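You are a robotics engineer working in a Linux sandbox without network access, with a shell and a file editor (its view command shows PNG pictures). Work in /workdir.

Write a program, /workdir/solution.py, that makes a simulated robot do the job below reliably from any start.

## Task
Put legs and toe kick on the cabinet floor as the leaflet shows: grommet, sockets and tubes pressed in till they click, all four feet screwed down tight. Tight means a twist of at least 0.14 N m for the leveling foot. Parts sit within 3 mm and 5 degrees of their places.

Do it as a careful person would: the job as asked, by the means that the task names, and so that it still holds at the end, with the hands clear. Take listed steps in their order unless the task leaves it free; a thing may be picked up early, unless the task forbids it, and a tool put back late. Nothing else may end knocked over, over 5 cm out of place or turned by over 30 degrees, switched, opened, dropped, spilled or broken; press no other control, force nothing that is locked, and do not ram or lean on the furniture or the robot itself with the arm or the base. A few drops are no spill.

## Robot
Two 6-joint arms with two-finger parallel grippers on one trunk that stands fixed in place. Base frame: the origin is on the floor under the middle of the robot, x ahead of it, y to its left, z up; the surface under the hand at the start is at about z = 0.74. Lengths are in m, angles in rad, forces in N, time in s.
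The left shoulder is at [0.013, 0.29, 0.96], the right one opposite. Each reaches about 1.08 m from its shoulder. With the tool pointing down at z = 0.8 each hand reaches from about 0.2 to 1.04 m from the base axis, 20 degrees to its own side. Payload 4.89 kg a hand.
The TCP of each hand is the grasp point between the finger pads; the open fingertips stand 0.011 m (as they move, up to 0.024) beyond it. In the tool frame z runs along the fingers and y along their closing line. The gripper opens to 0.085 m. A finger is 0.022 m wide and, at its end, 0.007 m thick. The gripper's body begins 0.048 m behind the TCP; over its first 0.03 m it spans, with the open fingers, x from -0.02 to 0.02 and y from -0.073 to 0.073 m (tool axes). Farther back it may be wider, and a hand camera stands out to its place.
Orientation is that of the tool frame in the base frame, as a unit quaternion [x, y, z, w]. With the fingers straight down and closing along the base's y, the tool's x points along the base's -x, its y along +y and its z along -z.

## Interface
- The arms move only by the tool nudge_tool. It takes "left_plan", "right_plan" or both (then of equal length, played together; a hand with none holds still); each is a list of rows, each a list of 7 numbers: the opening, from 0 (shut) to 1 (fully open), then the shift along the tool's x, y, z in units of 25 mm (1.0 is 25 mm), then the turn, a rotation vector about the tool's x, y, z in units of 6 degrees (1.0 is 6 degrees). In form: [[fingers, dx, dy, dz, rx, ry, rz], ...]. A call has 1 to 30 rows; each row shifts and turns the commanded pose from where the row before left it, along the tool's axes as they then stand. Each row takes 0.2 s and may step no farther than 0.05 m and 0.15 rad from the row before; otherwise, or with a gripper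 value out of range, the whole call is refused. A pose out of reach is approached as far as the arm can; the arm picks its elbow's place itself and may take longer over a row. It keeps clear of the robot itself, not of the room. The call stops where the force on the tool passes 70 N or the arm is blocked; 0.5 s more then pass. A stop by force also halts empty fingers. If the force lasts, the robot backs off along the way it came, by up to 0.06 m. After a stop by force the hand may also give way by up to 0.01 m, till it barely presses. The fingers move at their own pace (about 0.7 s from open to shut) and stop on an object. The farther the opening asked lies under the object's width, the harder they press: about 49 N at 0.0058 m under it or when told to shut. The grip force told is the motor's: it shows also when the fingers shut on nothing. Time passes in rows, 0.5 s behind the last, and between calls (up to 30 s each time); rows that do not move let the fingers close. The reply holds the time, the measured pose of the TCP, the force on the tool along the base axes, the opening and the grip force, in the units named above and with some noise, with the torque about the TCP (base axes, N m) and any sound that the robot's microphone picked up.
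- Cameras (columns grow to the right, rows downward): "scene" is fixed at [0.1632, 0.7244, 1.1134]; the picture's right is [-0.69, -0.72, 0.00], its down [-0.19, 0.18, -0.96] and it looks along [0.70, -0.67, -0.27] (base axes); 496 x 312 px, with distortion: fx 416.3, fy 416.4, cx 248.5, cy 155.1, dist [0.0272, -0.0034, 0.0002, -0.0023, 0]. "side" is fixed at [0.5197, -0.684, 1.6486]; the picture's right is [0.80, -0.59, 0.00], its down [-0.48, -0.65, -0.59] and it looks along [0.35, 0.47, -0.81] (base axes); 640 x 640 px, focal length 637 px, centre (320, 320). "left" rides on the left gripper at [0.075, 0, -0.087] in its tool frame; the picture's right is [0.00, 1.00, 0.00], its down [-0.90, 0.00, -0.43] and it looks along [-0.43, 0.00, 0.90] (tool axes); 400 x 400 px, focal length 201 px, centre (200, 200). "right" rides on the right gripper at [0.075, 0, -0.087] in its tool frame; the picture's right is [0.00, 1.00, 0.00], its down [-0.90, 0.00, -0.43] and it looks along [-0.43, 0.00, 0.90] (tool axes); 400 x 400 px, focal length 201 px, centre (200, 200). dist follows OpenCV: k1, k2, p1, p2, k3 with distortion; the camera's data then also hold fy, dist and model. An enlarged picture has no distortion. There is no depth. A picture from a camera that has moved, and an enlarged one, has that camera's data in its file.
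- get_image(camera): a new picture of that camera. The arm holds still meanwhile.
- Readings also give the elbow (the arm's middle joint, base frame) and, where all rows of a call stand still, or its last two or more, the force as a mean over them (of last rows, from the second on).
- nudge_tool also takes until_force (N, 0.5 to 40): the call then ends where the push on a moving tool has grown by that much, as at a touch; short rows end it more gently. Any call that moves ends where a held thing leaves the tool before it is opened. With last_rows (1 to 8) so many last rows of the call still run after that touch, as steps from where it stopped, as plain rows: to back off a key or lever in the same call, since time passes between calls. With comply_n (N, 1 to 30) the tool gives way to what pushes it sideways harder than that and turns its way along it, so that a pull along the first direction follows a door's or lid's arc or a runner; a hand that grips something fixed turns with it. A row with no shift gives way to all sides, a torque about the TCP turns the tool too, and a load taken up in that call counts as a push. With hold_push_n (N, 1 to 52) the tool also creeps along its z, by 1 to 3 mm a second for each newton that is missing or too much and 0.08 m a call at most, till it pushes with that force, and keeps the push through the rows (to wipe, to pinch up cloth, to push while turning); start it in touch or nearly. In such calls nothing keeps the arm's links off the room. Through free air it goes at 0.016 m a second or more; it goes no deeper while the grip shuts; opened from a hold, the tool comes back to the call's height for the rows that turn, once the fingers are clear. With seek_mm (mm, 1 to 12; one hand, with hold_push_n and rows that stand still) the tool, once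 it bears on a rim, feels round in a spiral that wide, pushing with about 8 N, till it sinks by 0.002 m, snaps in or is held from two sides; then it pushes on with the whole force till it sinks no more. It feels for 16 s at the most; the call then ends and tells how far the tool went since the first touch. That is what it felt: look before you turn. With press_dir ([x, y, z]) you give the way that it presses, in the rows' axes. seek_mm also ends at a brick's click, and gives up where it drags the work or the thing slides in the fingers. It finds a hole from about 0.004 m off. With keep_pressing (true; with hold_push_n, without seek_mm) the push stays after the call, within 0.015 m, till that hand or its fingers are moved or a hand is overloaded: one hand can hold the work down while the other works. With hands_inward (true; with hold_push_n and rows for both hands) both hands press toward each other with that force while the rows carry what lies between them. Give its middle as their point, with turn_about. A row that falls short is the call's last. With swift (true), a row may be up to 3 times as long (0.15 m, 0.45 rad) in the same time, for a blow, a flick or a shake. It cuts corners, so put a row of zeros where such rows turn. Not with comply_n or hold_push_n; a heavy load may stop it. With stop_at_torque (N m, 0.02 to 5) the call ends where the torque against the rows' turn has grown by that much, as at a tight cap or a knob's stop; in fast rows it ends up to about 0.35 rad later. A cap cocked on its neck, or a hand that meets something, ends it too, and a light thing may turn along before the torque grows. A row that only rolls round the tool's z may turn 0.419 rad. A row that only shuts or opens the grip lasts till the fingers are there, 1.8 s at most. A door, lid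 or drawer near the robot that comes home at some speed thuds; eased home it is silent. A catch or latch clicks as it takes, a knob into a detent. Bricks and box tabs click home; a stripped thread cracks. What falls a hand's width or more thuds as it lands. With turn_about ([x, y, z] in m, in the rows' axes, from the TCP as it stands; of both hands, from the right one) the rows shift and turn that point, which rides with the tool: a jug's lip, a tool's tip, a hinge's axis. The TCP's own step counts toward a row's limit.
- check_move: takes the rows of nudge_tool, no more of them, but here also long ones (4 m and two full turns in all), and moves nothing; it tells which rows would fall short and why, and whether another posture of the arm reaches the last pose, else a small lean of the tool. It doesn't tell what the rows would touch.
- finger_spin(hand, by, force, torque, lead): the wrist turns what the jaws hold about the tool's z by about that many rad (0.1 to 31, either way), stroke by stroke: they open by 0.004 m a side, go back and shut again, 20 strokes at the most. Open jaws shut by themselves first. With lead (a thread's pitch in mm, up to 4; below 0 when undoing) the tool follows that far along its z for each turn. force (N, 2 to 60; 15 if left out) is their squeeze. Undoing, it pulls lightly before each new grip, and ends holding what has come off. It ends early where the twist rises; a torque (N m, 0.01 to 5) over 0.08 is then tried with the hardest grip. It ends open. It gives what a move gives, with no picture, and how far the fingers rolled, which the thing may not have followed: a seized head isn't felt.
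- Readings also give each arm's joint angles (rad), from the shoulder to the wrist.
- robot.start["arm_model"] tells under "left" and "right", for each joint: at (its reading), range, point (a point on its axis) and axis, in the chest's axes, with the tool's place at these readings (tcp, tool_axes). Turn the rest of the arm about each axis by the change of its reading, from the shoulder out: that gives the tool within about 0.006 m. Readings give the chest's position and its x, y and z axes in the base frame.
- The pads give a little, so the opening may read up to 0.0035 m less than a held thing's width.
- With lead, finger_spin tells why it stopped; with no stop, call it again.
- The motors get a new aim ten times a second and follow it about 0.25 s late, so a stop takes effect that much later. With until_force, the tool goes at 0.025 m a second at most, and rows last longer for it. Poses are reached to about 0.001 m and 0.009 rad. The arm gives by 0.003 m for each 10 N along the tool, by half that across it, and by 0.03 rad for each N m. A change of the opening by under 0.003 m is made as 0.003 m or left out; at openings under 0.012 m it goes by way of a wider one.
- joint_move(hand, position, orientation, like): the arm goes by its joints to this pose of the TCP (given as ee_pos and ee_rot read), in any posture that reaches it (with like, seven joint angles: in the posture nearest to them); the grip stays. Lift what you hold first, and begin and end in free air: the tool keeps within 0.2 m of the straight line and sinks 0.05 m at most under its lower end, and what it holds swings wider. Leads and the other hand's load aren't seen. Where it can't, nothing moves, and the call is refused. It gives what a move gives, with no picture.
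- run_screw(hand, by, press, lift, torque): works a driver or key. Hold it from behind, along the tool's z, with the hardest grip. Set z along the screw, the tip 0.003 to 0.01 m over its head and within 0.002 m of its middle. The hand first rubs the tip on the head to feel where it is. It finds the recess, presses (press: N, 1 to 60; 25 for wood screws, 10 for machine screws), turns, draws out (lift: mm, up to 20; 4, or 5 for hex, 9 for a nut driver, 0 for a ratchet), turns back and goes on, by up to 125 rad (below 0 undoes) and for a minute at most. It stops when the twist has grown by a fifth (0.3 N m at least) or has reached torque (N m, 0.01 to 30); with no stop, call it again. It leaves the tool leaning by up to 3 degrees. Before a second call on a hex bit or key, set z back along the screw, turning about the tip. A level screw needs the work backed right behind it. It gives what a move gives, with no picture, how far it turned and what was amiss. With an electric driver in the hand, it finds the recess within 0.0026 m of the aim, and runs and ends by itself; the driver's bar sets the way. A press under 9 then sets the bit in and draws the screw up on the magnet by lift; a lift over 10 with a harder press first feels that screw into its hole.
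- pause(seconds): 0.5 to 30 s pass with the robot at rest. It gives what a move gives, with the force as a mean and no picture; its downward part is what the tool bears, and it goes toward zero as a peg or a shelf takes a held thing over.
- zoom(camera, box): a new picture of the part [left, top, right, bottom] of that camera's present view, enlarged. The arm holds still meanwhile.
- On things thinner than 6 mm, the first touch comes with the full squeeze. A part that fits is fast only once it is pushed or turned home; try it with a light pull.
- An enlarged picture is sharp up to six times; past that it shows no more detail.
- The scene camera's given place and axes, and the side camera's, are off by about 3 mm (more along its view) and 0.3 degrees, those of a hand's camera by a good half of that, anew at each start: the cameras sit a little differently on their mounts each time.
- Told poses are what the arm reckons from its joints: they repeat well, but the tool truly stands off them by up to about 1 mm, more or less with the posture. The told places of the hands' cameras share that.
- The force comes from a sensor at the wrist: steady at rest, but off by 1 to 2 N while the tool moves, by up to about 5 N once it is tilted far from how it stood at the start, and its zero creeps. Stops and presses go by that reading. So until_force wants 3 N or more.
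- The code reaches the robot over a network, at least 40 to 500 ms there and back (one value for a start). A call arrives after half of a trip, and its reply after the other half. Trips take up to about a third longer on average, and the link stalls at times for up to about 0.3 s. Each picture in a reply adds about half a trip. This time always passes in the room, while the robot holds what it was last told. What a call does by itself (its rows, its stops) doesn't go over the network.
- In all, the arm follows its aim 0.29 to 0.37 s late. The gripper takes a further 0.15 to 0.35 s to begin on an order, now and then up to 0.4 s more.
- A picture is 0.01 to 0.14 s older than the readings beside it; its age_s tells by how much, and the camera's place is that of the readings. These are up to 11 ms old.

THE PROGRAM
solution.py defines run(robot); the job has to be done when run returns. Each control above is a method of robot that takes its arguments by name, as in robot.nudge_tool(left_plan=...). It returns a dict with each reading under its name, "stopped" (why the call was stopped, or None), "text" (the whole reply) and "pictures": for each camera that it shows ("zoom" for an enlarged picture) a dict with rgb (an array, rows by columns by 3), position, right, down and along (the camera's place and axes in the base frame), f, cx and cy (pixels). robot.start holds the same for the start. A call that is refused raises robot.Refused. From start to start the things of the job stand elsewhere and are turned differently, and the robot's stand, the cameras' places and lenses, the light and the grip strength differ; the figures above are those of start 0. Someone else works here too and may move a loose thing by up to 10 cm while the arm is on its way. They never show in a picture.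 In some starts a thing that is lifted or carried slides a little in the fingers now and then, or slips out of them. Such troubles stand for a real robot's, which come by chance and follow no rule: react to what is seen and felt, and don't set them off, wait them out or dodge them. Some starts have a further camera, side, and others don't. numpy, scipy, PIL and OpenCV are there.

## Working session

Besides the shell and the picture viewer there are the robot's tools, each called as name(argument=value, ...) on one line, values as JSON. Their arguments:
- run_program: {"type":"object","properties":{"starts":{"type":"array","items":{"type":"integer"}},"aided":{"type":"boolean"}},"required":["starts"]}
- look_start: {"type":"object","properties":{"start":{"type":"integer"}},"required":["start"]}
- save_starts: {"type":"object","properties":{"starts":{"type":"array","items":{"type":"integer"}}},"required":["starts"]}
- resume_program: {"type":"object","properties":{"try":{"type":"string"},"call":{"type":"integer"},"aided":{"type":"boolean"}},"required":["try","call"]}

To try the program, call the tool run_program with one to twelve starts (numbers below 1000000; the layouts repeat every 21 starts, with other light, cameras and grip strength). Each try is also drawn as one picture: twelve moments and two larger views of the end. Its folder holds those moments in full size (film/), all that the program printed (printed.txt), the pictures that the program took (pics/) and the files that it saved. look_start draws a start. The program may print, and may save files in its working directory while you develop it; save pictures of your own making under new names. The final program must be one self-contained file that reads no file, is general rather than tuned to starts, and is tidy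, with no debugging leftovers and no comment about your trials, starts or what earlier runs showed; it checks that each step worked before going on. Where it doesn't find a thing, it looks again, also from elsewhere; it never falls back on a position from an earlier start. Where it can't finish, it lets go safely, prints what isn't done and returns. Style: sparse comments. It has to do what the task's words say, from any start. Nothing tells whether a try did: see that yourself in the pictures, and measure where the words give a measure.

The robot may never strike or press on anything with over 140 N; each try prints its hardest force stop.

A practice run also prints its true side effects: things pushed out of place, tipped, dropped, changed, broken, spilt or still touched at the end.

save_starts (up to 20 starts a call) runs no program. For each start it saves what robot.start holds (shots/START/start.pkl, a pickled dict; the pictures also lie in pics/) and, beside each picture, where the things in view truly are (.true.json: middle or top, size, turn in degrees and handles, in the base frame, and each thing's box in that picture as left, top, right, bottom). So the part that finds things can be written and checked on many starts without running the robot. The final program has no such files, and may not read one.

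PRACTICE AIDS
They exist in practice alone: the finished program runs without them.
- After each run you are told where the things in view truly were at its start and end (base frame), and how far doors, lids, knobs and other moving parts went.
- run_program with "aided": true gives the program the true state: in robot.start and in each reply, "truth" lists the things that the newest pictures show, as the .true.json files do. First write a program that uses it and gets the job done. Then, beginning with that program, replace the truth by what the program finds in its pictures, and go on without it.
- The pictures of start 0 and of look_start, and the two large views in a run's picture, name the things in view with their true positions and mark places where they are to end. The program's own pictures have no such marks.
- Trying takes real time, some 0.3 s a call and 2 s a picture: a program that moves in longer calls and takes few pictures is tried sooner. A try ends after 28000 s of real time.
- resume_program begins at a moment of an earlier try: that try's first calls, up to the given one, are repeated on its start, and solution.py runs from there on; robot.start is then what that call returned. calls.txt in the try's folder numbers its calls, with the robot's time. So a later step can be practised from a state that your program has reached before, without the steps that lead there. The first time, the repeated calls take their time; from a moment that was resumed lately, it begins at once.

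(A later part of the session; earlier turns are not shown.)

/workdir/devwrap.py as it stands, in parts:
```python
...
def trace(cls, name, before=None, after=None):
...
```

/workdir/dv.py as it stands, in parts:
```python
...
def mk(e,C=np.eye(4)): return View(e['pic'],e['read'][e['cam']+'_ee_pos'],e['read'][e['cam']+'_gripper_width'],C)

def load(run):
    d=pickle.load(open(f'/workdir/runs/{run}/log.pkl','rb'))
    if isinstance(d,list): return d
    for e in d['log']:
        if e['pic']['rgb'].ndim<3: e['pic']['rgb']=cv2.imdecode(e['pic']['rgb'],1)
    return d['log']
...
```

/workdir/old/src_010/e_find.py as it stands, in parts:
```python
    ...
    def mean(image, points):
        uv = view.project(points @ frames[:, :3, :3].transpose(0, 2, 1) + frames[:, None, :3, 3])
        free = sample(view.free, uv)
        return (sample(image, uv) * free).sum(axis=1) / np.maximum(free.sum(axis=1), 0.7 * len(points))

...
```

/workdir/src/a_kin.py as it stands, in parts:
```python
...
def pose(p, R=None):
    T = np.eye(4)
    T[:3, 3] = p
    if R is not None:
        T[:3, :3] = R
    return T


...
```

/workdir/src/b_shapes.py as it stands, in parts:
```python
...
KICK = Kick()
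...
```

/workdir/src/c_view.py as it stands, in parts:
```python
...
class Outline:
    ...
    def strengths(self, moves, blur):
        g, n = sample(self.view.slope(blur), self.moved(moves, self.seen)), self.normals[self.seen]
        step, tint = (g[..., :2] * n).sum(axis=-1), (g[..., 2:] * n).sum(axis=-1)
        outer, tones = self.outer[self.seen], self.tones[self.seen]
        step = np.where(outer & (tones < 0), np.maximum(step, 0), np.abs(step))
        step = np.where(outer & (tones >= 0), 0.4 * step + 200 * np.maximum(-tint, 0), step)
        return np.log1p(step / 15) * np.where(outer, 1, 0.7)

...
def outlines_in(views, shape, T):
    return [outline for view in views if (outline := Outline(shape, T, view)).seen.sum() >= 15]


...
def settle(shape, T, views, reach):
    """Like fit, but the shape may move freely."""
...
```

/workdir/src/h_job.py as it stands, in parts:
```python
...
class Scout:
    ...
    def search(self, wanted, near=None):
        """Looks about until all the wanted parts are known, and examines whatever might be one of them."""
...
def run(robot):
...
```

```bash
cd /workdir; python3 sm.py 022 | cut -c1-330; for s in 304 321 324 326 322; do awk '/LOOK/{l=$NF} /OFFSETS/{print l,$0}' runs/022_start$s/trace.txt | head -1 | cut -c1-150; done; sed -n '/^class Evidence/,/^def find_leaflet/p' src/e_find.py
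```

```text
304: [90] G0 S1 (slide8) x x x top S2 (slide7) x x x S3 S4 (slide45) <#347 the fingers did not close on the tube> T1 (slide31) <#387 the fingers did not close on the tube> T2 (slide49) <#436 the fingers did not close on the tube> T3 (slide-53) <#502 the tube was not felt in its seat> relay T4 (slide76) K s3.0 F1 s3.0 F2 s3.0 F3 
320: [0] (slide4) x top G0 (slide8) x x x top <#249 the socket did not click> S1 S2 S3 S4 T1 (slide-23) <#405 the tube was not felt in its seat> relay T2 relay T3 relay T4 K s3.0 F1 s3.0 F2 s3.0 F3 s3.0 F4
321: [90] G0 S1 S2 S3 S4 re [90] T1 (slide-24) relay relay T2 [90] relay T3 (slide-16) relay relay T4 (slide51) K s3.0 F1 s3.0 F2 s3.0 F3 s3.0 F4
322: (slide12) <#69 the fingers did not close on the grommet> G0 S1 S2 re [0] S3 S4 (slide35) <#232 the fingers did not close on the tube> T1 relay T2 T3 (slide20) <#355 the fingers did not close on the tube> T4 K s3.0 F1 s3.0 F2 s3.0 F3 s3.0 F4
323: top G0 S1 S2 S3 (slide18) <#186 the fingers did not close on the socket> S4 [90] T1 (slide21) x T2 T3 (slide-43) top <#344 the tube did not click> ph [90] relay x x T4 K s3.0 F1 s3.0 F2 s3.0 F3 s3.0 F4
324: G0 (slide18) x x x x x x x <#206 the socket was not felt in its seat> relay <#209 drop socket REAL> [0] S1 S2 S3 S4 T1 re T2 T3 (slide27) <#432 the fingers did not close on the tube> relay T4 (slide33) x x K s3.0 F1 s3.0 F2 s3.0 F3 s3.0 F4
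325: [90] G0 (slide6) x x x S1 (slide9) x x x top <#277 the socket did not click> S2 S3 S4 T1 (slide-42) <#400 the tube was not felt in its seat> relay T2 T3 (slide19) x T4 (slide87) <#518 the fingers did not close on the toe kick> [K1] K s2.9 F1 s3.0 F2 s3.0 F3 s3.0 F4
326: (slide4) x x top <#144 the grommet did not click> top G0 S1 S2 (slide9) x x x S3 S4 T1 T2 T3 (slide18) x x x T4 (slide69) K (slide13) x x x x x x x <#656 the foot was not felt in its seat> relay s3.0 F1 s3.0 F2 s3.0 F3 (slide12) x x x x s3.0 F4
59 [1066.9 #571] OFFSETS [-0.3  0.9 -0.9] TRUE  d=[  0.4 -75.4  -0.3] yaw=-90.0 tilt=0;
65 [1073.6 #457] OFFSETS [-0.  -0.4 -0.8] TRUE  d=[  0.2 -51.9  -0.4] yaw=-90.0 tilt=0;
57 [1179.6 #554] OFFSETS [-0.2 -1.4  0.1] TRUE  d=[ 0.4 36.6 -0.4] yaw=-90.0 tilt=0;
44 [ 917.1 #529] OFFSETS [-0.6  0.3 -0.8] TRUE  d=[ -0.7 -67.5  -0.6] yaw=-90.0 tilt=0;
59 [ 874.2 #420] OFFSETS [-0.1 -0.6  1. ] TRUE  d=[-0.3 -1.1 -0.4] yaw=-90.0 tilt=0;
class Evidence:
    """One map for each of several views, to be read at points of the room; hidden pixels count for little."""

    def __init__(self, views, maps):
        self.views = views
        self.layers = [cv2.GaussianBlur(np.dstack([image * view.free, view.free]), (0, 0), 1)
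                       for view, image in zip(views, maps)]

    def at(self, points):
        total = sum(sample(layer, view.project(points)) for view, layer in zip(self.views, self.layers))
        return (total[..., 0] + 0.1) / (total[..., 1] + 0.3)


def find_kick(views, panel, screens):
    """The toe kick in any attitude, from its pale board and dark rings in several views."""
    pales, darks = [], []
    for view in views:
        light, tint = against_wood(view, panel)
        thin = ramp(light - ndimage.grey_closing(light, 21), -0.15, -0.5)
        pales.append(ramp(tint, 0.02, 0.14) * ramp(tint, 0.75, 0.55) * ramp(light, -0.7, -0.3))
        darks.append(np.maximum.reduce([thin, ramp(light, -0.5, -0.9), 0.4 * pales[-1]]))
    screened = [view.without(screens) for view in views]
    pale, dark = Evidence(screened, pales), Evidence(screened, darks)
    board = corners(np.linspace(-0.158, 0.158, 7), (-0.006, 0.006), (-0.0355, 0, 0.0355))
    beyond = corners((-0.167, 0.167), (-0.004, 0.004), (-0.03, 0, 0.03))
    rings = np.vstack([circle(ring - KICK.middle, 0.019, 10)[0] for ring in KICK.rings])

    def likeness(frames):
        on_board, past_ends, on_rings = (evidence.at(carry_each(frames, points)).mean(axis=1)
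                                         for evidence, points in ((pale, board), (pale, beyond), (dark, rings)))
        above_bench = carry_each(frames, rings)[..., 2].min(axis=1) > TABLE - 0.008
        return (on_board - 0.5 * past_ends + 0.6 * on_rings) * within_range(frames[:, :3, 3]) * above_bench

    grid = np.vstack([bench_grid(TABLE + height, 0.008) for height in (0.01, 0.025, 0.04, 0.055, 0.07, 0.09)])
    paleness = pale.at(grid)
    standing_out = np.float64(ramp(paleness - cv2.blur(paleness, (21, 21)), 0, 1))
    weights = (standing_out ** 6 * within_range(grid)).ravel() + 1e-12
    rng, found = np.random.default_rng(0), []
    for roll in np.arange(8) * np.pi / 4:
        places = rng.choice(grid.reshape(-1, 3), 8000, p=weights / weights.sum())
        angles = rng.uniform(-1, 1, places.shape) * [np.pi / 2, 0.15, 0.4] + [0, 0, roll]
        frames = poses(places, Rotation.from_euler("ZYX", angles))
        found.append(evolve(likeness, frames, [0.01, 0.01, 0.01, 0.15, 0.07, 0.07]))
    guesses = []
    for score, T in sorted(found, key=lambda f: -f[0])[:4]:
        strength, T = settle(KICK, T @ pose(-KICK.middle), views, [0.002, 0.002, 0.002, 0.04, 0.01, 0.01])
        guesses.append(Guess(score + strength, KICK, T))
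    return best_of(guesses)


def find_leaflet(views, panel):
```

```bash
cd /workdir && cat > t35.py <<'EOF'
from dv import *
import re,sys
from multiprocessing import Pool
def one(run):
    out=[]; looks=[]; L=None
    for l in open(f'runs/{run}/trace.txt'):
        if 'LOOK' in l: looks.append(int(l.split()[-1]))
        elif 'OFFSETS' in l and 'yaw=-90' in l.split(';')[0]+' ' or 'OFFSETS' in l and 'yaw=-89' in l.split(';')[0]:
            L=L or load(run); idx=looks[-4:]; e=L[idx[-1]]
            K=[T for n,T,f in e['things'] if n=='toe kick' and f]
            if not K: continue
            views=[mk(L[i],L[i]['C']) for i in idx]; T=K[0]
            s,T2=settle(KICK,T,views,[0.003]*3+[0.02]*3)
            way=np.arange(-0.12,0.12,0.001); moves=np.array([pose(T2[:3,0]*b) for b in way])
            sc=np.hstack([o.strengths(moves,1) for o in outlines_in(views,KICK,T2)]).mean(axis=1)
            near=np.abs(way)<0.005
            d=re.search(r'd=\[(.*?)\]',l)[1].split()
            out.append(f"{run[:3]}_{run[9:]}:{float(d[1]):.0f}/{way[sc.argmax()]*1000:.0f}/{sc[near].max()-sc[~near].max():.2f}")
        elif 'DONE' in l or 'SCREW' in l: looks=[]
    return out
runs=[f.split('/')[1] for r in sys.argv[1:] for f in sorted(glob.glob(f'runs/{r}_start*/log.pkl'))]
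with Pool(4) as p: print(' '.join(x for o in p.map(one,runs) for x in o))
EOF
OMP_NUM_THREADS=1 python3 t35.py 022 019 016 017 015
```

```text
022_304:-75/78/-0.28 022_304:-75/77/-0.30 022_320:-1/0/0.11 022_320:-1/0/0.10 022_321:-52/51/-0.28 022_321:-52/53/-0.22 022_322:-1/0/0.10 022_322:-2/0/0.06 022_323:-1/0/0.10 022_323:-1/0/0.07 022_324:37/-38/-0.21 022_324:37/-38/-0.20 022_325:0/0/0.11 022_326:-68/68/-0.31 022_326:-68/69/-0.35 019_204:-0/0/0.09 019_204:-0/0/0.08 019_300:-1/0/0.11 019_300:-1/0/0.11 019_301:0/0/0.10 019_301:-0/0/0.08 019_302:1/0/0.11 019_302:0/0/0.09 019_303:-0/0/0.12 019_303:-0/0/0.10 019_305:-0/0/0.13 019_305:-0/0/0.11 019_306:0/0/0.10 019_306:0/0/0.10 019_307:-1/0/0.10 019_307:-1/0/0.10 019_308:1/0/0.09 019_308:2/0/0.09 019_309:0/0/0.11 019_309:0/0/0.08 019_310:-1/0/0.10 019_310:-2/0/0.09 016_100:-1/0/0.10 016_100:-1/0/0.09 016_101:-1/0/0.08 016_101:-0/0/0.09 016_102:-0/0/0.14 016_102:-1/0/0.10 016_103:-2/0/0.12 016_103:-2/0/0.10 016_104:-0/0/0.11 016_104:-0/0/0.08 016_105:-1/0/0.12 016_105:-1/0/0.10 016_107:-1/0/0.11 016_107:-1/0/0.09 016_108:-0/0/0.12 016_108:-1/0/0.11 016_110:-1/0/0.11 016_110:-2/0/0.08 016_111:-0/0/0.09 016_111:-2/0/0.09 017_10:-1/0/0.10 017_10:-2/0/0.10 017_106:0/0/0.10 017_106:0/0/0.09 017_109:-0/0/0.14 017_109:-0/0/0.11 017_112:-1/0/0.09 017_112:-1/0/0.08 017_114:-0/0/0.12 017_114:-0/0/0.09 017_115:0/0/0.13 017_115:0/0/0.12 017_116:-0/0/0.12 017_116:-0/0/0.09 017_117:-0/0/0.11 017_117:-0/0/0.11 017_118:-0/0/0.10 017_118:-0/0/0.11 017_119:1/0/0.11 017_119:1/0/0.10 017_120:-1/0/0.09 015_0:-1/0/0.12 015_0:-1/0/0.11 015_14:-1/0/0.09 015_14:-2/0/0.09 015_19:-2/0/0.11 015_19:-0/0/0.10 015_2:-1/0/0.12 015_4:1/0/0.14 015_4:1/0/0.11 015_5:-1/0/0.10 015_5:-1/0/0.08 015_6:0/0/0.10 015_7:0/0/0.09 015_7:-1/0/0.09 015_8:-1/0/0.11 015_9:2/0/0.11
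```

```bash
cd /workdir && wc -l src/*.py && cat src/c_view.py && cat t35.py && cat mk.sh
```

```text
  172 src/a_kin.py
  176 src/b_shapes.py
  161 src/c_view.py
   70 src/d_panel.py
  246 src/e_find.py
  419 src/f_plan.py
  159 src/g_arm.py
  552 src/h_job.py
 1955 total


# ---------------------------------------------------------------- seeing

def sample(image, uv):
    flat = np.float32(uv).reshape(-1, uv.shape[-2], 2)
    values = cv2.remap(image, flat, None, cv2.INTER_LINEAR, borderMode=cv2.BORDER_REPLICATE)
    return values.reshape(uv.shape[:-1] + image.shape[2:])


def ramp(values, zero, one):
    return np.clip((values - zero) / (one - zero), 0, 1).astype(np.float32)


class View:
    """One picture of a hand camera."""

    def __init__(self, picture, tcp, opening, correction):
        axes = np.column_stack([picture["right"], picture["down"], picture["along"]])
        self.tool = pose(tcp, turn(rotvec(axes)) @ CAMERA_MOUNT[:3, :3].T)
        self.f, self.centre = picture["f"], np.array([picture["cx"], picture["cy"]]) - 0.5
        self.correct(correction)
        self.rgb = np.float32(picture["rgb"])
        soft = cv2.GaussianBlur(self.rgb, (0, 0), 0.7) + 4
        self.light, self.tint = np.log(soft.mean(axis=2)), np.log(soft[..., 2] / soft[..., 0])
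        self.free = np.zeros(self.light.shape, np.float32)
        self.free[2:-2, 2:-2] = 1
        for block in hand_blocks(opening):
            self.blank(self.free, carry(self.tool, block), 3)
        self.slopes, self.paints = {}, {}

    def correct(self, correction):
        self.T = self.tool @ CAMERA_MOUNT @ correction
        self.eye = self.T[:3, 3]

    def project(self, points):
        p = (points - self.eye) @ self.T[:3, :3]
        return self.centre + self.f * p[..., :2] / np.maximum(p[..., 2:], 0.005)

    def on_level(self, uv, z):
        rays = np.concatenate([(uv - self.centre) / self.f, np.ones(uv.shape[:-1] + (1,))], axis=-1) @ self.T[:3, :3].T
        return self.eye + rays * (z - self.eye[2]) / np.minimum(rays[..., 2:], -0.05)

    def blank(self, image, points, rim=1):
        hull = cv2.convexHull(np.clip(self.project(points), -3000, 3000).round().astype(np.int32))
        cv2.fillConvexPoly(image, hull, 0)
        cv2.polylines(image, [hull], True, 0, rim)

    def without(self, screens):
        """The same view with the hulls of these groups of points left out."""
        view = copy.copy(self)
        view.free = self.free.copy()
        for points in screens:
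            self.blank(view.free, points, 5)
        return view

    def shown(self, points):
        return float(sample(self.free, self.project(points)).mean())

    def slope(self, blur):
        """Gradients of brightness and tint, scaled so that a step reads as its height."""
        if blur not in self.slopes:
            layers = []
            for image, sigma in ((self.rgb.mean(axis=2), blur), (self.tint, np.hypot(blur, 1))):
                soft = cv2.GaussianBlur(image, (0, 0), sigma) * (2.5 * np.hypot(sigma, 0.7))
                layers += np.gradient(soft)[::-1]
            self.slopes[blur] = np.dstack(layers).astype(np.float32)
        return self.slopes[blur]


class Outline:
    """The edges of a shape that a view shows, scored against the picture for small moves of the shape."""

    def __init__(self, shape, T, view):
        self.view = view
        eye = carry(inverse(T), view.eye)
        points, tangents, tones = shape.edges(eye)
        sight = unit(eye - points)
        across = unit(np.cross(sight, tangents))
        march = np.r_[-0.06:-0.01:0.003, -0.01:0.012:0.001, 0.012:0.09:0.003]
        hits = [shape.inside((points + s * across)[:, None] + march[:, None] * sight[:, None]) for s in (-5e-4, 5e-4)]
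        hidden = np.logical_and(*[h[:, march > 0.0025].any(axis=1) for h in hits])
        outward = hits[0].any(axis=1).astype(int) - hits[1].any(axis=1)
        across[outward < 0] *= -1
        self.points, self.outer, self.tones = carry(T, points[~hidden]), outward[~hidden] != 0, tones[~hidden]
        self.normals = unit(view.project(carry(T, (points + 1e-3 * across)[~hidden])) - view.project(self.points))
        self.scale = view.f / ((carry(T, shape.middle) - view.eye) @ view.T[:3, 2])
        self.seen = sample(view.free, view.project(self.points)) > 0.99

    def moved(self, moves, which):
        return self.view.project(carry_each(moves, self.points[which]))

    def strengths(self, moves, blur):
        g, n = sample(self.view.slope(blur), self.moved(moves, self.seen)), self.normals[self.seen]
        step, tint = (g[..., :2] * n).sum(axis=-1), (g[..., 2:] * n).sum(axis=-1)
        outer, tones = self.outer[self.seen], self.tones[self.seen]
        step = np.where(outer & (tones < 0), np.maximum(step, 0), np.abs(step))
        step = np.where(outer & (tones >= 0), 0.4 * step + 200 * np.maximum(-tint, 0), step)
        return np.log1p(step / 15) * np.where(outer, 1, 0.7)

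    def contrasts(self, moves, image):
        """How much more of the image there is just inside the silhouette than just outside it."""
        which = self.seen & self.outer
        if which.sum() < 12:
            return np.zeros((len(moves), 1))
        uv, step = self.moved(moves, which), self.normals[which] * max(1.5, 0.003 * self.scale)
        inner = 0.6 * sample(image, uv - step) + 0.4 * sample(image, uv - 2 * step)
        return inner - sample(image, uv + step)


def small_moves(pivot, shifts, turns, counts):
    """A grid of rigid moves; shifts and turns are vectors that give each freedom's reach."""
    grid = corners(*[np.linspace(-1, 1, count) for count in counts])
    rotations = Rotation.from_rotvec(grid[:, len(shifts):] @ np.reshape(turns, (-1, 3)))
    return poses(pivot + grid[:, :len(shifts)] @ np.array(shifts), rotations) @ pose(-pivot)


def outlines_in(views, shape, T):
    return [outline for view in views if (outline := Outline(shape, T, view)).seen.sum() >= 15]


def fit(shape, T, views, shifts, turns=(), finest=0.0001):
    """Moves a shape onto its edges in the pictures. Gives their mean strength there and its pose."""
    shifts, turns = np.array(shifts, float), np.array(turns, float)
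    while outlines := outlines_in(views, shape, T):
        step = norm(shifts[0]) / 4
        moves = small_moves(carry(T, shape.middle), shifts, turns, [9] * (len(shifts) + len(turns)))
        blurs = [max(0.7, round(0.6 * step * outline.scale)) for outline in outlines]
        scores = np.hstack([outline.strengths(moves, blur) for outline, blur in zip(outlines, blurs)]).mean(axis=1)
        T = moves[scores.argmax()] @ T
        if step <= finest:
            return float(scores.max()), T
        shifts, turns = shifts * 0.4, turns * 0.4
    return 0.0, T


def evolve(score, frames, reach):
    """The best pose that random steps of shrinking size lead to from the given ones, as (score, pose)."""
    rng = np.random.default_rng(0)
    for size in np.geomspace(1, 0.05, 16):
        best = frames[np.argsort(-score(frames))[:15]]
        parents = np.repeat(best, 600 // len(best), axis=0)
        spread = size * np.array(reach) * rng.normal(size=(len(parents), 6)) * (rng.random((len(parents), 6)) < 0.6)
        frames = np.vstack([best, parents @ poses(spread[:, :3], Rotation.from_rotvec(spread[:, 3:]))])
    scores = score(frames)
    return float(scores.max()), frames[scores.argmax()]


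def settle(shape, T, views, reach):
    """Like fit, but the shape may move freely."""
    strength = 0.0
    for _ in range(2):
        outlines, middle = outlines_in(views, shape, T), T @ pose(shape.middle)

        def score(frames):
            return np.hstack([outline.strengths(frames @ inverse(middle), 1) for outline in outlines]).mean(axis=1)

        if outlines:
            strength, best = evolve(score, middle[None], reach)
            T = best @ pose(-shape.middle)
    return strength, T
from dv import *
import re,sys
from multiprocessing import Pool
def one(run):
    out=[]; looks=[]; L=None
    for l in open(f'runs/{run}/trace.txt'):
        if 'LOOK' in l: looks.append(int(l.split()[-1]))
        elif 'OFFSETS' in l and 'yaw=-90' in l.split(';')[0]+' ' or 'OFFSETS' in l and 'yaw=-89' in l.split(';')[0]:
            L=L or load(run); idx=looks[-4:]; e=L[idx[-1]]
            K=[T for n,T,f in e['things'] if n=='toe kick' and f]
            if not K: continue
            views=[mk(L[i],L[i]['C']) for i in idx]; T=K[0]
            s,T2=settle(KICK,T,views,[0.003]*3+[0.02]*3)
            way=np.arange(-0.12,0.12,0.001); moves=np.array([pose(T2[:3,0]*b) for b in way])
            sc=np.hstack([o.strengths(moves,1) for o in outlines_in(views,KICK,T2)]).mean(axis=1)
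            near=np.abs(way)<0.005
            d=re.search(r'd=\[(.*?)\]',l)[1].split()
            out.append(f"{run[:3]}_{run[9:]}:{float(d[1]):.0f}/{way[sc.argmax()]*1000:.0f}/{sc[near].max()-sc[~near].max():.2f}")
        elif 'DONE' in l or 'SCREW' in l: looks=[]
    return out
runs=[f.split('/')[1] for r in sys.argv[1:] for f in sorted(glob.glob(f'runs/{r}_start*/log.pkl'))]
with Pool(4) as p: print(' '.join(x for o in p.map(one,runs) for x in o))
#!/bin/sh
# mk.sh final | mk.sh "DROP dict" STOP_AT
cd /workdir
if [ "$1" = final ]; then cat src/*.py > solution.py; else cat src/*.py devwrap.py > solution.py; echo "DROP = ${1:-dict()}; STOP_AT = ${2:-0}" >> solution.py; fi
python3 -c "import solution"; rm -rf __pycache__
```

```bash
cd /workdir && sed -n 1,420p src/h_job.py
```

```text
# ---------------------------------------------------------------- looking about

# Places to look from, for the left hand: x, y, z, heading and lean in degrees. The right hand mirrors them.
OVERVIEW = [(0.76, 0.42, 1.05, 0, 0), (0.92, 0.36, 1.02, 0, 15), (0.78, 0.2, 1.05, 0, 0)]
ELSEWHERE = [(0.66, 0.3, 1.02, 0, 0), (0.7, 0.02, 1.05, 0, 0), (0.8, 0.28, 1.02, 90, 0), (0.9, 0.5, 1.0, 0, 15),
             (0.8, 0.4, 1.02, -90, 0), (0.92, 0.15, 1.02, 0, 20), (0.66, 0.55, 1.02, 0, 0), (0.8, 0.1, 1.02, -90, 0)]
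# Headings and leans to look at a point from.
PANEL_VIEWS = [(0, 0), (0, 25), (80, 0), (-90, 0), (-100, -25), (-170, -20)]
CLOSE_VIEWS = [(0, 0), (80, 15), (-90, 15), (0, 25), (45, 25), (-45, 25), (0, 40)]


class Scout:
    """Takes the arms about the bench and keeps track of what is on it."""

    def __init__(self, robot):
        self.arms, self.bench = [Arm(robot, "left"), Arm(robot, "right")], None

    def move_to(self, arm, goal):
        if self.bench:
            arm.glide(self.bench.route(arm, goal))
        else:
            arm.glide(thinned(arm.kin.sweep(arm.aim, goal)))

    def park(self, arm):
        if gap(arm.aim, arm.home)[0] > 0.02:
            self.move_to(arm, arm.home)

    def travel(self, arm, goal):
        self.park(self.arms[arm is self.arms[0]])
        self.move_to(arm, goal)

    def back_off(self):
        """Lifts a low hand off whatever it may have met."""
        for arm in self.arms:
            if arm.aim[2, 3] < TABLE + 0.17:
                arm.follow(between(arm.aim, arm.tool, 0.008))
                arm.follow(between(arm.aim, backed(arm.aim, 0.03), 0.008), until_force=15)

    def look_from(self, arm, T, opening=FULL_OPEN):
        if arm.opening > opening or self.bench and self.bench.solids(TABLE).room(arm, T, arm.opening) < 0.008:
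            arm.opening = opening
        self.travel(arm, T)
        if arm.opening < opening:
            arm.jaws(opening)
        return arm.look()

    def views_from(self, posts):
        """A view from each of the posts, (arm, pose), that can be got to."""
        for arm, T in posts:
            if T is not None and self.bench.solids(TABLE).room(arm, T, FULL_OPEN) > 0.02:
                try:
                    view = self.look_from(arm, T)
                except Trouble:
                    self.back_off()
                else:
                    yield view

    def views_of(self, point, distance):
        arms = sorted(self.arms, key=lambda arm: -arm.outward * point[1])
        return self.views_from((arm, arm.aimed_at(point, distance, *angles, 0.06))
                               for arm in arms for angles in CLOSE_VIEWS)

    def views(self, near=None):
        """Views of the bench from one place after another, beginning with those of a point."""
        if near is not None:
            yield from itertools.islice(self.views_of(near * [1, 1, 0] + Z * TABLE, 0.33), 3)
        arms = sorted(self.arms, key=lambda arm: 0 if near is None else -arm.outward * near[1])
        for places in (OVERVIEW + ELSEWHERE[:1], ELSEWHERE[1:]):
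            yield from self.views_from((arm, arm.post(*place)) for arm in arms for place in places)

    def survey(self):
        """Finds the panel, calibrates both cameras on it, and finds the leaflet and the parts."""
        panel, overviews, closeups, panels = None, [], [], []
        for arm in self.arms:
            views = [self.look_from(arm, arm.post(*place)) for place in OVERVIEW]
            further = (self.look_from(arm, arm.post(*place)) for place in ELSEWHERE[1:])
            found = (find_panel(view) for view in itertools.chain(views[::-1], further))
            panel = next((T for T in found if T is not None), None) if panel is None else panel
            if panel is None:
                raise Trouble("the panel was not found")
            posts = [arm.aimed_at(panel[:3, 3], 0.29, *angles, 0.3) for angles in PANEL_VIEWS]
            near = [self.look_from(arm, T) for T in posts if T is not None]
            arm.correction, panel = calibrate(near, panel)
            for view in views + near:
                view.correct(arm.correction)
            overviews, closeups, panels = overviews + views, closeups + near, panels + [panel]
        self.bench = Bench(between(*panels, gap(*panels)[0] / 1.5 + 1e-9)[0], self.arms)
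        self.bench.add_leaflet(find_leaflet(overviews + closeups, self.bench.panel))
        self.bench.add_rest(self.find_toe_kick(itertools.chain(overviews, self.views()), 6).T)
        for view in overviews + closeups[::6]:
            self.notice(view, tumbled=False)

    def find_toe_kick(self, views, least):
        """Gathers views till they show the toe kick. Its ends look alike, so it is taken to have turned the least."""
        bench, seen = self.bench, []
        for view in views:
            seen.append(view)
            if len(seen) >= least:
                guess = find_kick(seen[-6:], bench.panel, bench.hiding(thing for thing in bench.things if thing.fitted))
                if guess.merit > 1.85:
                    for stale in bench.loose(KICK):
                        bench.forget(stale)
                    kick = Thing(guess, EXAMINED)
                    if kick.T[:3, 0] @ bench.kick_axis + kick.T[2, 2] / 2 < 0:
                        kick.T = turned_about(kick.T, kick.middle, np.pi * kick.T[:3, 1])
                    bench.things.append(kick)
                    return kick
        raise Trouble("the toe kick was not found")

    def search(self, wanted, near=None):
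        """Looks about until all the wanted parts are known, and examines whatever might be one of them."""
        bench, views, dismissed, least = self.bench, self.views(near), [], CONVINCING + 0.1

        def lacking():
            return {shape for shape in wanted
                    if sum(thing.trust > GLIMPSED for thing in bench.loose(shape)) < wanted.count(shape)}

        if KICK in lacking():
            self.find_toe_kick(views, 3)
        while tones := {shape.tone for shape in lacking()}:
            leads = [thing for thing in bench.loose(*ROUNDS) if thing.trust == GLIMPSED and thing.shape.tone in tones
                     and thing.merit > least and not any(overlap(thing, other) for other in dismissed)]
            if leads:
                lead = best_of(leads)
                self.examine(lead)
                dismissed += [lead] if lead.trust == GLIMPSED else []
            elif view := next(views, None):
                self.notice(view)
                least -= 0.04
            else:
                break
        bench.drop_glimpses()

    def notice(self, view, near=None, tumbled=True):
        """Takes in a view. It may add parts, bear them out, cast doubt on them or show them gone."""
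        bench, unexplained = self.bench, []
        plastic = plastic_in(view, bench.panel)
        for thing in bench.loose(*ROUNDS):
            shape, clear = thing.shape, view.without(bench.around(thing))
            core = carry(thing.T, shape.middle + 0.7 * (shape.hull - shape.middle))
            in_sight = view.shown(core) > 0.9 and unit(view.eye - thing.middle)[2] > 0.5
            guess = best_of(slid(shape, thing.T, [v], 0.003) for v in (view, clear))
            if thing.trust > GLIMPSED and guess.merit > CONVINCING:
                thing.seen_as(guess, view)
            elif in_sight and sample(plastic, view.project(core)).mean() < 0.3:
                bench.forget(thing)
            else:
                unexplained.append(thing)
        explained = [thing for thing in bench.things if thing not in unexplained]
        taken = bench.solids(TABLE, *unexplained)
        rest = view.without(bench.hiding(explained))
        for guess in distinct(guess_rounds(rest, bench.panel, bench.expected(), near, 0.17, tumbled)):
            seen = Thing(guess, GLIMPSED)
            thing = next((thing for thing in unexplained if overlap(guess, thing)), None)
            if taken.distances(seen.middle[None])[0] < 0.008:
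                continue
            if thing is None:
                seen.seen_as(guess, view)
                bench.things.append(seen)
            elif not tumbled and same_place(thing, seen) and min(thing.merit, guess.merit) > CONVINCING:
                thing.trust = SEEN
                thing.seen_as(guess, view)
            elif guess.merit > (thing.merit if thing.trust == GLIMPSED else CERTAIN):
                (thing.merit, thing.shape, thing.T), thing.trust = guess, GLIMPSED

    def examine(self, thing):
        """Looks closely at a turned part to settle what it is and how it lies. Forgets it if nothing is there."""
        bench, views, guesses, best = self.bench, [], [], None
        hull, doubted = carry(thing.T, thing.shape.hull), thing.trust != SEEN or thing.failed
        for view in self.views_of(thing.middle, 0.26):
            paints(view, bench.panel)
            clear = view.without(bench.around(thing))
            if view.shown(hull) < 0.9 or clear.shown(hull) < 0.5:
                continue
            found = guess_rounds(clear, bench.panel, bench.expected(), thing.middle, 0.05)
            found.append(slid(thing.shape, thing.T, [clear], 0.003))
            found = [guess for guess in found if guess.merit > 0.6 and not bench.is_fitted(guess)]
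            views, guesses = views + [clear], guesses + found
            if found and not doubted and (guess := best_of(found)).merit > CERTAIN and alike(guess, thing, 0.006):
                best = guess
            if best or len(views) == 3 or not guesses:
                break
        best = best or guesses and identify(guesses, views)
        if best and best.merit > FAINT and not bench.is_fitted(best):
            thing.merit, thing.shape, thing.T = best
            thing.trust, thing.seen_from = EXAMINED, 0
        else:
            thing.trust = GLIMPSED
            bench.forget(thing)

    def confirm(self, move):
        """Looks at a part once more on the way to it. Gives the pose to take it from, or None to plan anew."""
        bench, arm, thing = self.bench, move.arm, move.thing
        shape, before = thing.shape, Guess(thing.merit, thing.shape, thing.T)
        roomy = bench.solids(TABLE).room(arm, backed(move.pick), FULL_OPEN) > 0.008
        view = self.look_from(arm, backed(move.pick), FULL_OPEN if roomy else move.grasp.opening)
        if shape is KICK:
            strength, thing.T = fit(KICK, thing.T, [view], [0.008 * X, 0.008 * Y], [0.05 * Z])
            if strength < 0.7 or gap(before.T, thing.T)[0] > 0.01:
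                thing.T = before.T
                self.find_toe_kick(self.views(thing.middle), 3)
                return None
        self.notice(view, thing.middle)
        bench.drop_glimpses()
        if thing not in bench.things or thing.trust < EXAMINED:
            return None
        if shape is not KICK and thing.last_view is not view and not thing.hard_to_see:
            self.examine(thing)
            thing.hard_to_see = alike(before, thing, 0.003)
            return None
        pick = thing.T @ inverse(before.T) @ move.pick
        solids = bench.solids(bench.ground(thing.middle), thing)
        passed = pick, backed(pick, 0.02), shifted(pick, Z * HOVER)
        return pick if all(solids.room(arm, T, move.grasp.opening) > 0.0015 for T in passed) else None

    def offsets(self, things):
        """How far each of these fitted things is seen from where it should be; endless if it is missing or askew."""
        centre = self.bench.panel[:3, 3] + 0.05 * Z
        views = list(self.views_from((arm, arm.aimed_at(centre, 0.32, *angles, 0.1))
                                     for arm in self.arms for angles in ((0, 25), (80, 0))))
        for thing in things:
            strength, T = settle(thing.shape, thing.T, views, [0.003, 0.003, 0.003, 0.02, 0.02, 0.02])
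            there = strength > 0.5 and T[2, 2] > np.cos(0.1 if thing.shape is KICK else 0.2)
            yield carry(T, thing.shape.middle) - thing.middle if there else np.full(3, np.inf)


# ---------------------------------------------------------------- the job

STEPS = [(GROMMET, [0]), (SOCKET, [1, 2, 3, 4]), (TUBE, [1, 2, 3, 4]), (KICK, [0]), (FOOT, [1, 2, 3, 4])]
HOLE_NAMES = ["", " at the back left", " at the back right", " at the front left", " at the front right"]
TIGHT = 0.3  # N m
SCREWED_DOWN = -Z * THREAD_PITCH * THREAD_TURNS
IN_PLACE = 0.0045  # what the task allows, and what the cameras may be off


class Job(Scout):
    """Fits the parts in the leaflet's order."""

    def __init__(self, robot):
        super().__init__(robot)
        self.to_do = [(shape, hole) for shape, holes in STEPS for hole in holes]

    @property
    def wanted(self):
        return [shape for shape, _ in self.to_do]

    def pick_up(self, move):
        """Grips and lifts a part. One that holds fast against a light pull is left; in its seat it has clicked home."""
        arm, thing, name = move.arm, move.thing, move.thing.shape.name
        arm.opening = move.grasp.opening
        arm.glide(between(arm.aim, backed(move.pick)) + [backed(move.pick)] * 2)
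        base = arm.force
        allowed = 0.005 if arm.feel(move.pick, 7) else 0.002
        short = gap(arm.tool, move.pick)[0]
        if short > allowed:
            arm.withdraw(backed(move.pick))
            raise Trouble(f"the hand met something on its way to the {name}")
        if short > 0.001 and not arm.reading["stopped"]:
            arm.trim(move.pick)
        arm.jaws(0)
        arm.rest()
        if not -(0.0025 if thing.shape is TUBE else 0.006) < arm.width - move.grasp.width < 0.0025:
            arm.let_go(move.grasp.opening)
            raise Trouble(f"the fingers did not close on the {name}")
        arm.load = move
        if not arm.lift(shifted(move.pick, Z * HOVER), base):
            shape, hole = self.to_do[0]
            seat = self.bench.seat(shape, hole)
            if thing.shape is not shape:
                self.bench.forget(thing)
            elif norm((thing.T - seat)[:2, 3]) < 0.005:
                thing.T, thing.fitted = seat, True
            arm.let_go(move.grasp.opening)
            raise Trouble(f"the {name} is held fast")

    def put_down(self, move, put, goal):
        arm, thing = move.arm, move.thing
        self.travel(arm, shifted(put, Z * HOVER))
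        arm.straight(shifted(put, 0.02 * Z))
        base = arm.force
        if arm.feel(shifted(put, -0.006 * Z), 4):
            arm.feel(shifted(put, -HOVER * Z), 4)
        arm.unload(base)
        thing.T, thing.trust, thing.seen_from, thing.hard_to_see = goal, SEEN, np.inf, False
        arm.let_go(move.grasp.opening)

    def lower_in(self, arm, put, entry):
        """Lowers the held part into its seat; tells whether it has passed the seat's mouth."""
        above = shifted(put, Z * (entry + 0.012))
        arm.straight(above, 0.008)
        base = arm.force
        arm.trim(above, (1, 1, 0))
        for force in (5, 7, 9):
            arm.feel(shifted(arm.aim, Z * (put[2, 3] - 0.002 - force * GIVE - arm.aim[2, 3])), force)
            if arm.tool[2, 3] - put[2, 3] < 0.006:
                break
            arm.follow(between(arm.aim, shifted(arm.aim, -Z * force * GIVE), 0.002))
            aside = (arm.force - base) * [1, 1, 0]
            arm.follow([shifted(arm.aim, 0.001 * unit(aside) * ramp(norm(aside), 0.7, 2))])
            arm.unload(base)
        return arm.tool[2, 3] - put[2, 3] < 0.7 * entry, base

    def grip_anew(self, arm, put, base):
        """Loosens the grip on a part that has stuck on its way in, so that it rights itself and drops."""
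        arm.unload(base)
        arm.jaws(arm.load.grasp.width + 0.006)
        arm.rest()
        arm.feel(shifted(put, 0.002 * Z), 5)
        arm.jaws(0)
        arm.rest()

    def insert(self, move):
        """Puts the held part in its seat. It may have slid along the pads, so a miss is felt for there first."""
        arm, thing, shape = move.arm, move.thing, move.thing.shape
        self.travel(arm, shifted(move.put, Z * (shape.entry + 0.025)))
        across, arm.clicked, seated = move.put[:3, 1], False, False
        for along_pads, across_pads in ((0, 0), (3, 0), (-3, 0), (6, 0), (-6, 0), (0, 3), (0, -3)):
            put = shifted(move.put, (along_pads * cross(across, Z) + across_pads * across) / 1000)
            entered, base = self.lower_in(arm, put, shape.entry)
            if entered or not arm.lift(shifted(put, Z * (shape.entry + 0.012)), base):
                seated = arm.tool[2, 3] > put[2, 3] - 0.004  # any deeper, and the hand has met nothing
                break
        if not seated:
            arm.straight(shifted(move.put, Z * (shape.entry + 0.025)))
            raise Trouble(f"the {shape.name} was not felt in its seat")
        if shape in PRESS_OPENINGS:
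            if arm.tool[2, 3] - put[2, 3] > 0.004:
                self.grip_anew(arm, put, base)
            arm.press(base, 56, put[2, 3] - 0.006)
        arm.unload(base)
        thing.T, thing.fitted = move.goal, arm.clicked or shape not in PRESS_OPENINGS
        arm.let_go(move.grasp.opening)
        if not thing.fitted:
            self.press_home(move)

    def press_home(self, move):
        """Presses a part that stands in its seat with the fingertips on its rim, until it clicks."""
        arm, shape, R = move.arm, move.thing.shape, move.put[:3, :3]
        arm.withdraw(backed(arm.aim, 0.025))
        arm.opening = PRESS_OPENINGS[shape]
        lowest_edge = Z * fingertip(arm.opening) - X * 0.011 * np.clip(R[2, 0] / 0.1, -1, 1)
        tool = pose(carry(move.goal, Z * shape.height) - R @ lowest_edge, R)
        self.move_to(arm, shifted(tool, 0.025 * Z))
        arm.rest()
        base = arm.force
        arm.feel(shifted(tool, -0.003 * Z), 5)
        arm.press(base, 60, tool[2, 3] - 0.004)
        arm.unload(base)
        move.thing.fitted = arm.clicked
        arm.withdraw(shifted(tool, 0.03 * Z))
        if not arm.clicked:
            raise Trouble(f"the {shape.name} did not click")

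    def make(self, move):
        """Carries a move out. A part that can't be left at its goal is put back."""
        try:
            self.pick_up(move)
            if move.final:
                self.insert(move)
            else:
                self.put_down(move, move.put, move.goal)
        except Trouble:
            if move.arm.load:
                self.back_off()
                self.put_down(move, move.pick, move.thing.T)
            raise

    def dislodge(self, things):
        """Pushes a part that can't be gripped where it lies a little way into the open. Tells whether there was one."""
        for thing in things:
            if thing.shape is not KICK and (plan := self.bench.shove(thing)):
                arm, start, end = plan
                arm.opening = 0.0
                self.travel(arm, backed(start))
                if arm.feel(start, 6):
                    arm.feel(end, 8)
                self.bench.forget(thing)
                arm.withdraw(backed(arm.aim))
                self.search(self.wanted, arm.aim[:3, 3])
                return True
        return False

    def screw(self, foot):
        """Turns a foot down its thread, stroke by stroke, until it is tight."""
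        plan = self.bench.stroke(foot)
        if plan is None:
            raise Trouble("no arm can turn the foot")
        arm, grasp, start, stroke = plan
        centre = foot.T[:3, 3]

        def at(angle, wound):
            sunk = THREAD_PITCH * min(THREAD_TURNS, wound / (2 * np.pi))
            return shifted(turned_about(start, centre, -Z * angle), -Z * sunk)

        def swung():
            return (0.5 - rotvec(arm.tool[:3, :3] @ start[:3, :3].T)[2]) % (2 * np.pi) - 0.5

        def comes_tight(base):
            for _ in range(12):
                arm.rest()
                if arm.twist(centre) - base > TIGHT:
                    return True
                arm.follow([turned_about(arm.aim, centre, -Z * 0.01)])
            return False

        arm.opening, tight, turned = grasp.opening, False, 0.0
        self.travel(arm, backed(start, 0.03))
        if not arm.feel(start, 7):
            raise Trouble("the hand met something on its way to the foot")
        while turned < 2 * np.pi * (THREAD_TURNS + 2):
            arm.jaws(FOOT.width - 0.0055)
            arm.rest()
            if arm.width < FOOT.width - 0.004:
                break
            base, angles = arm.twist(centre), [0.0]
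            while angles[-1] < stroke:
                near_end = turned + angles[-1] > 2 * np.pi * (THREAD_TURNS - 0.4)
                angles.append(min(stroke, angles[-1] + (0.025 if near_end else 0.12)))
```

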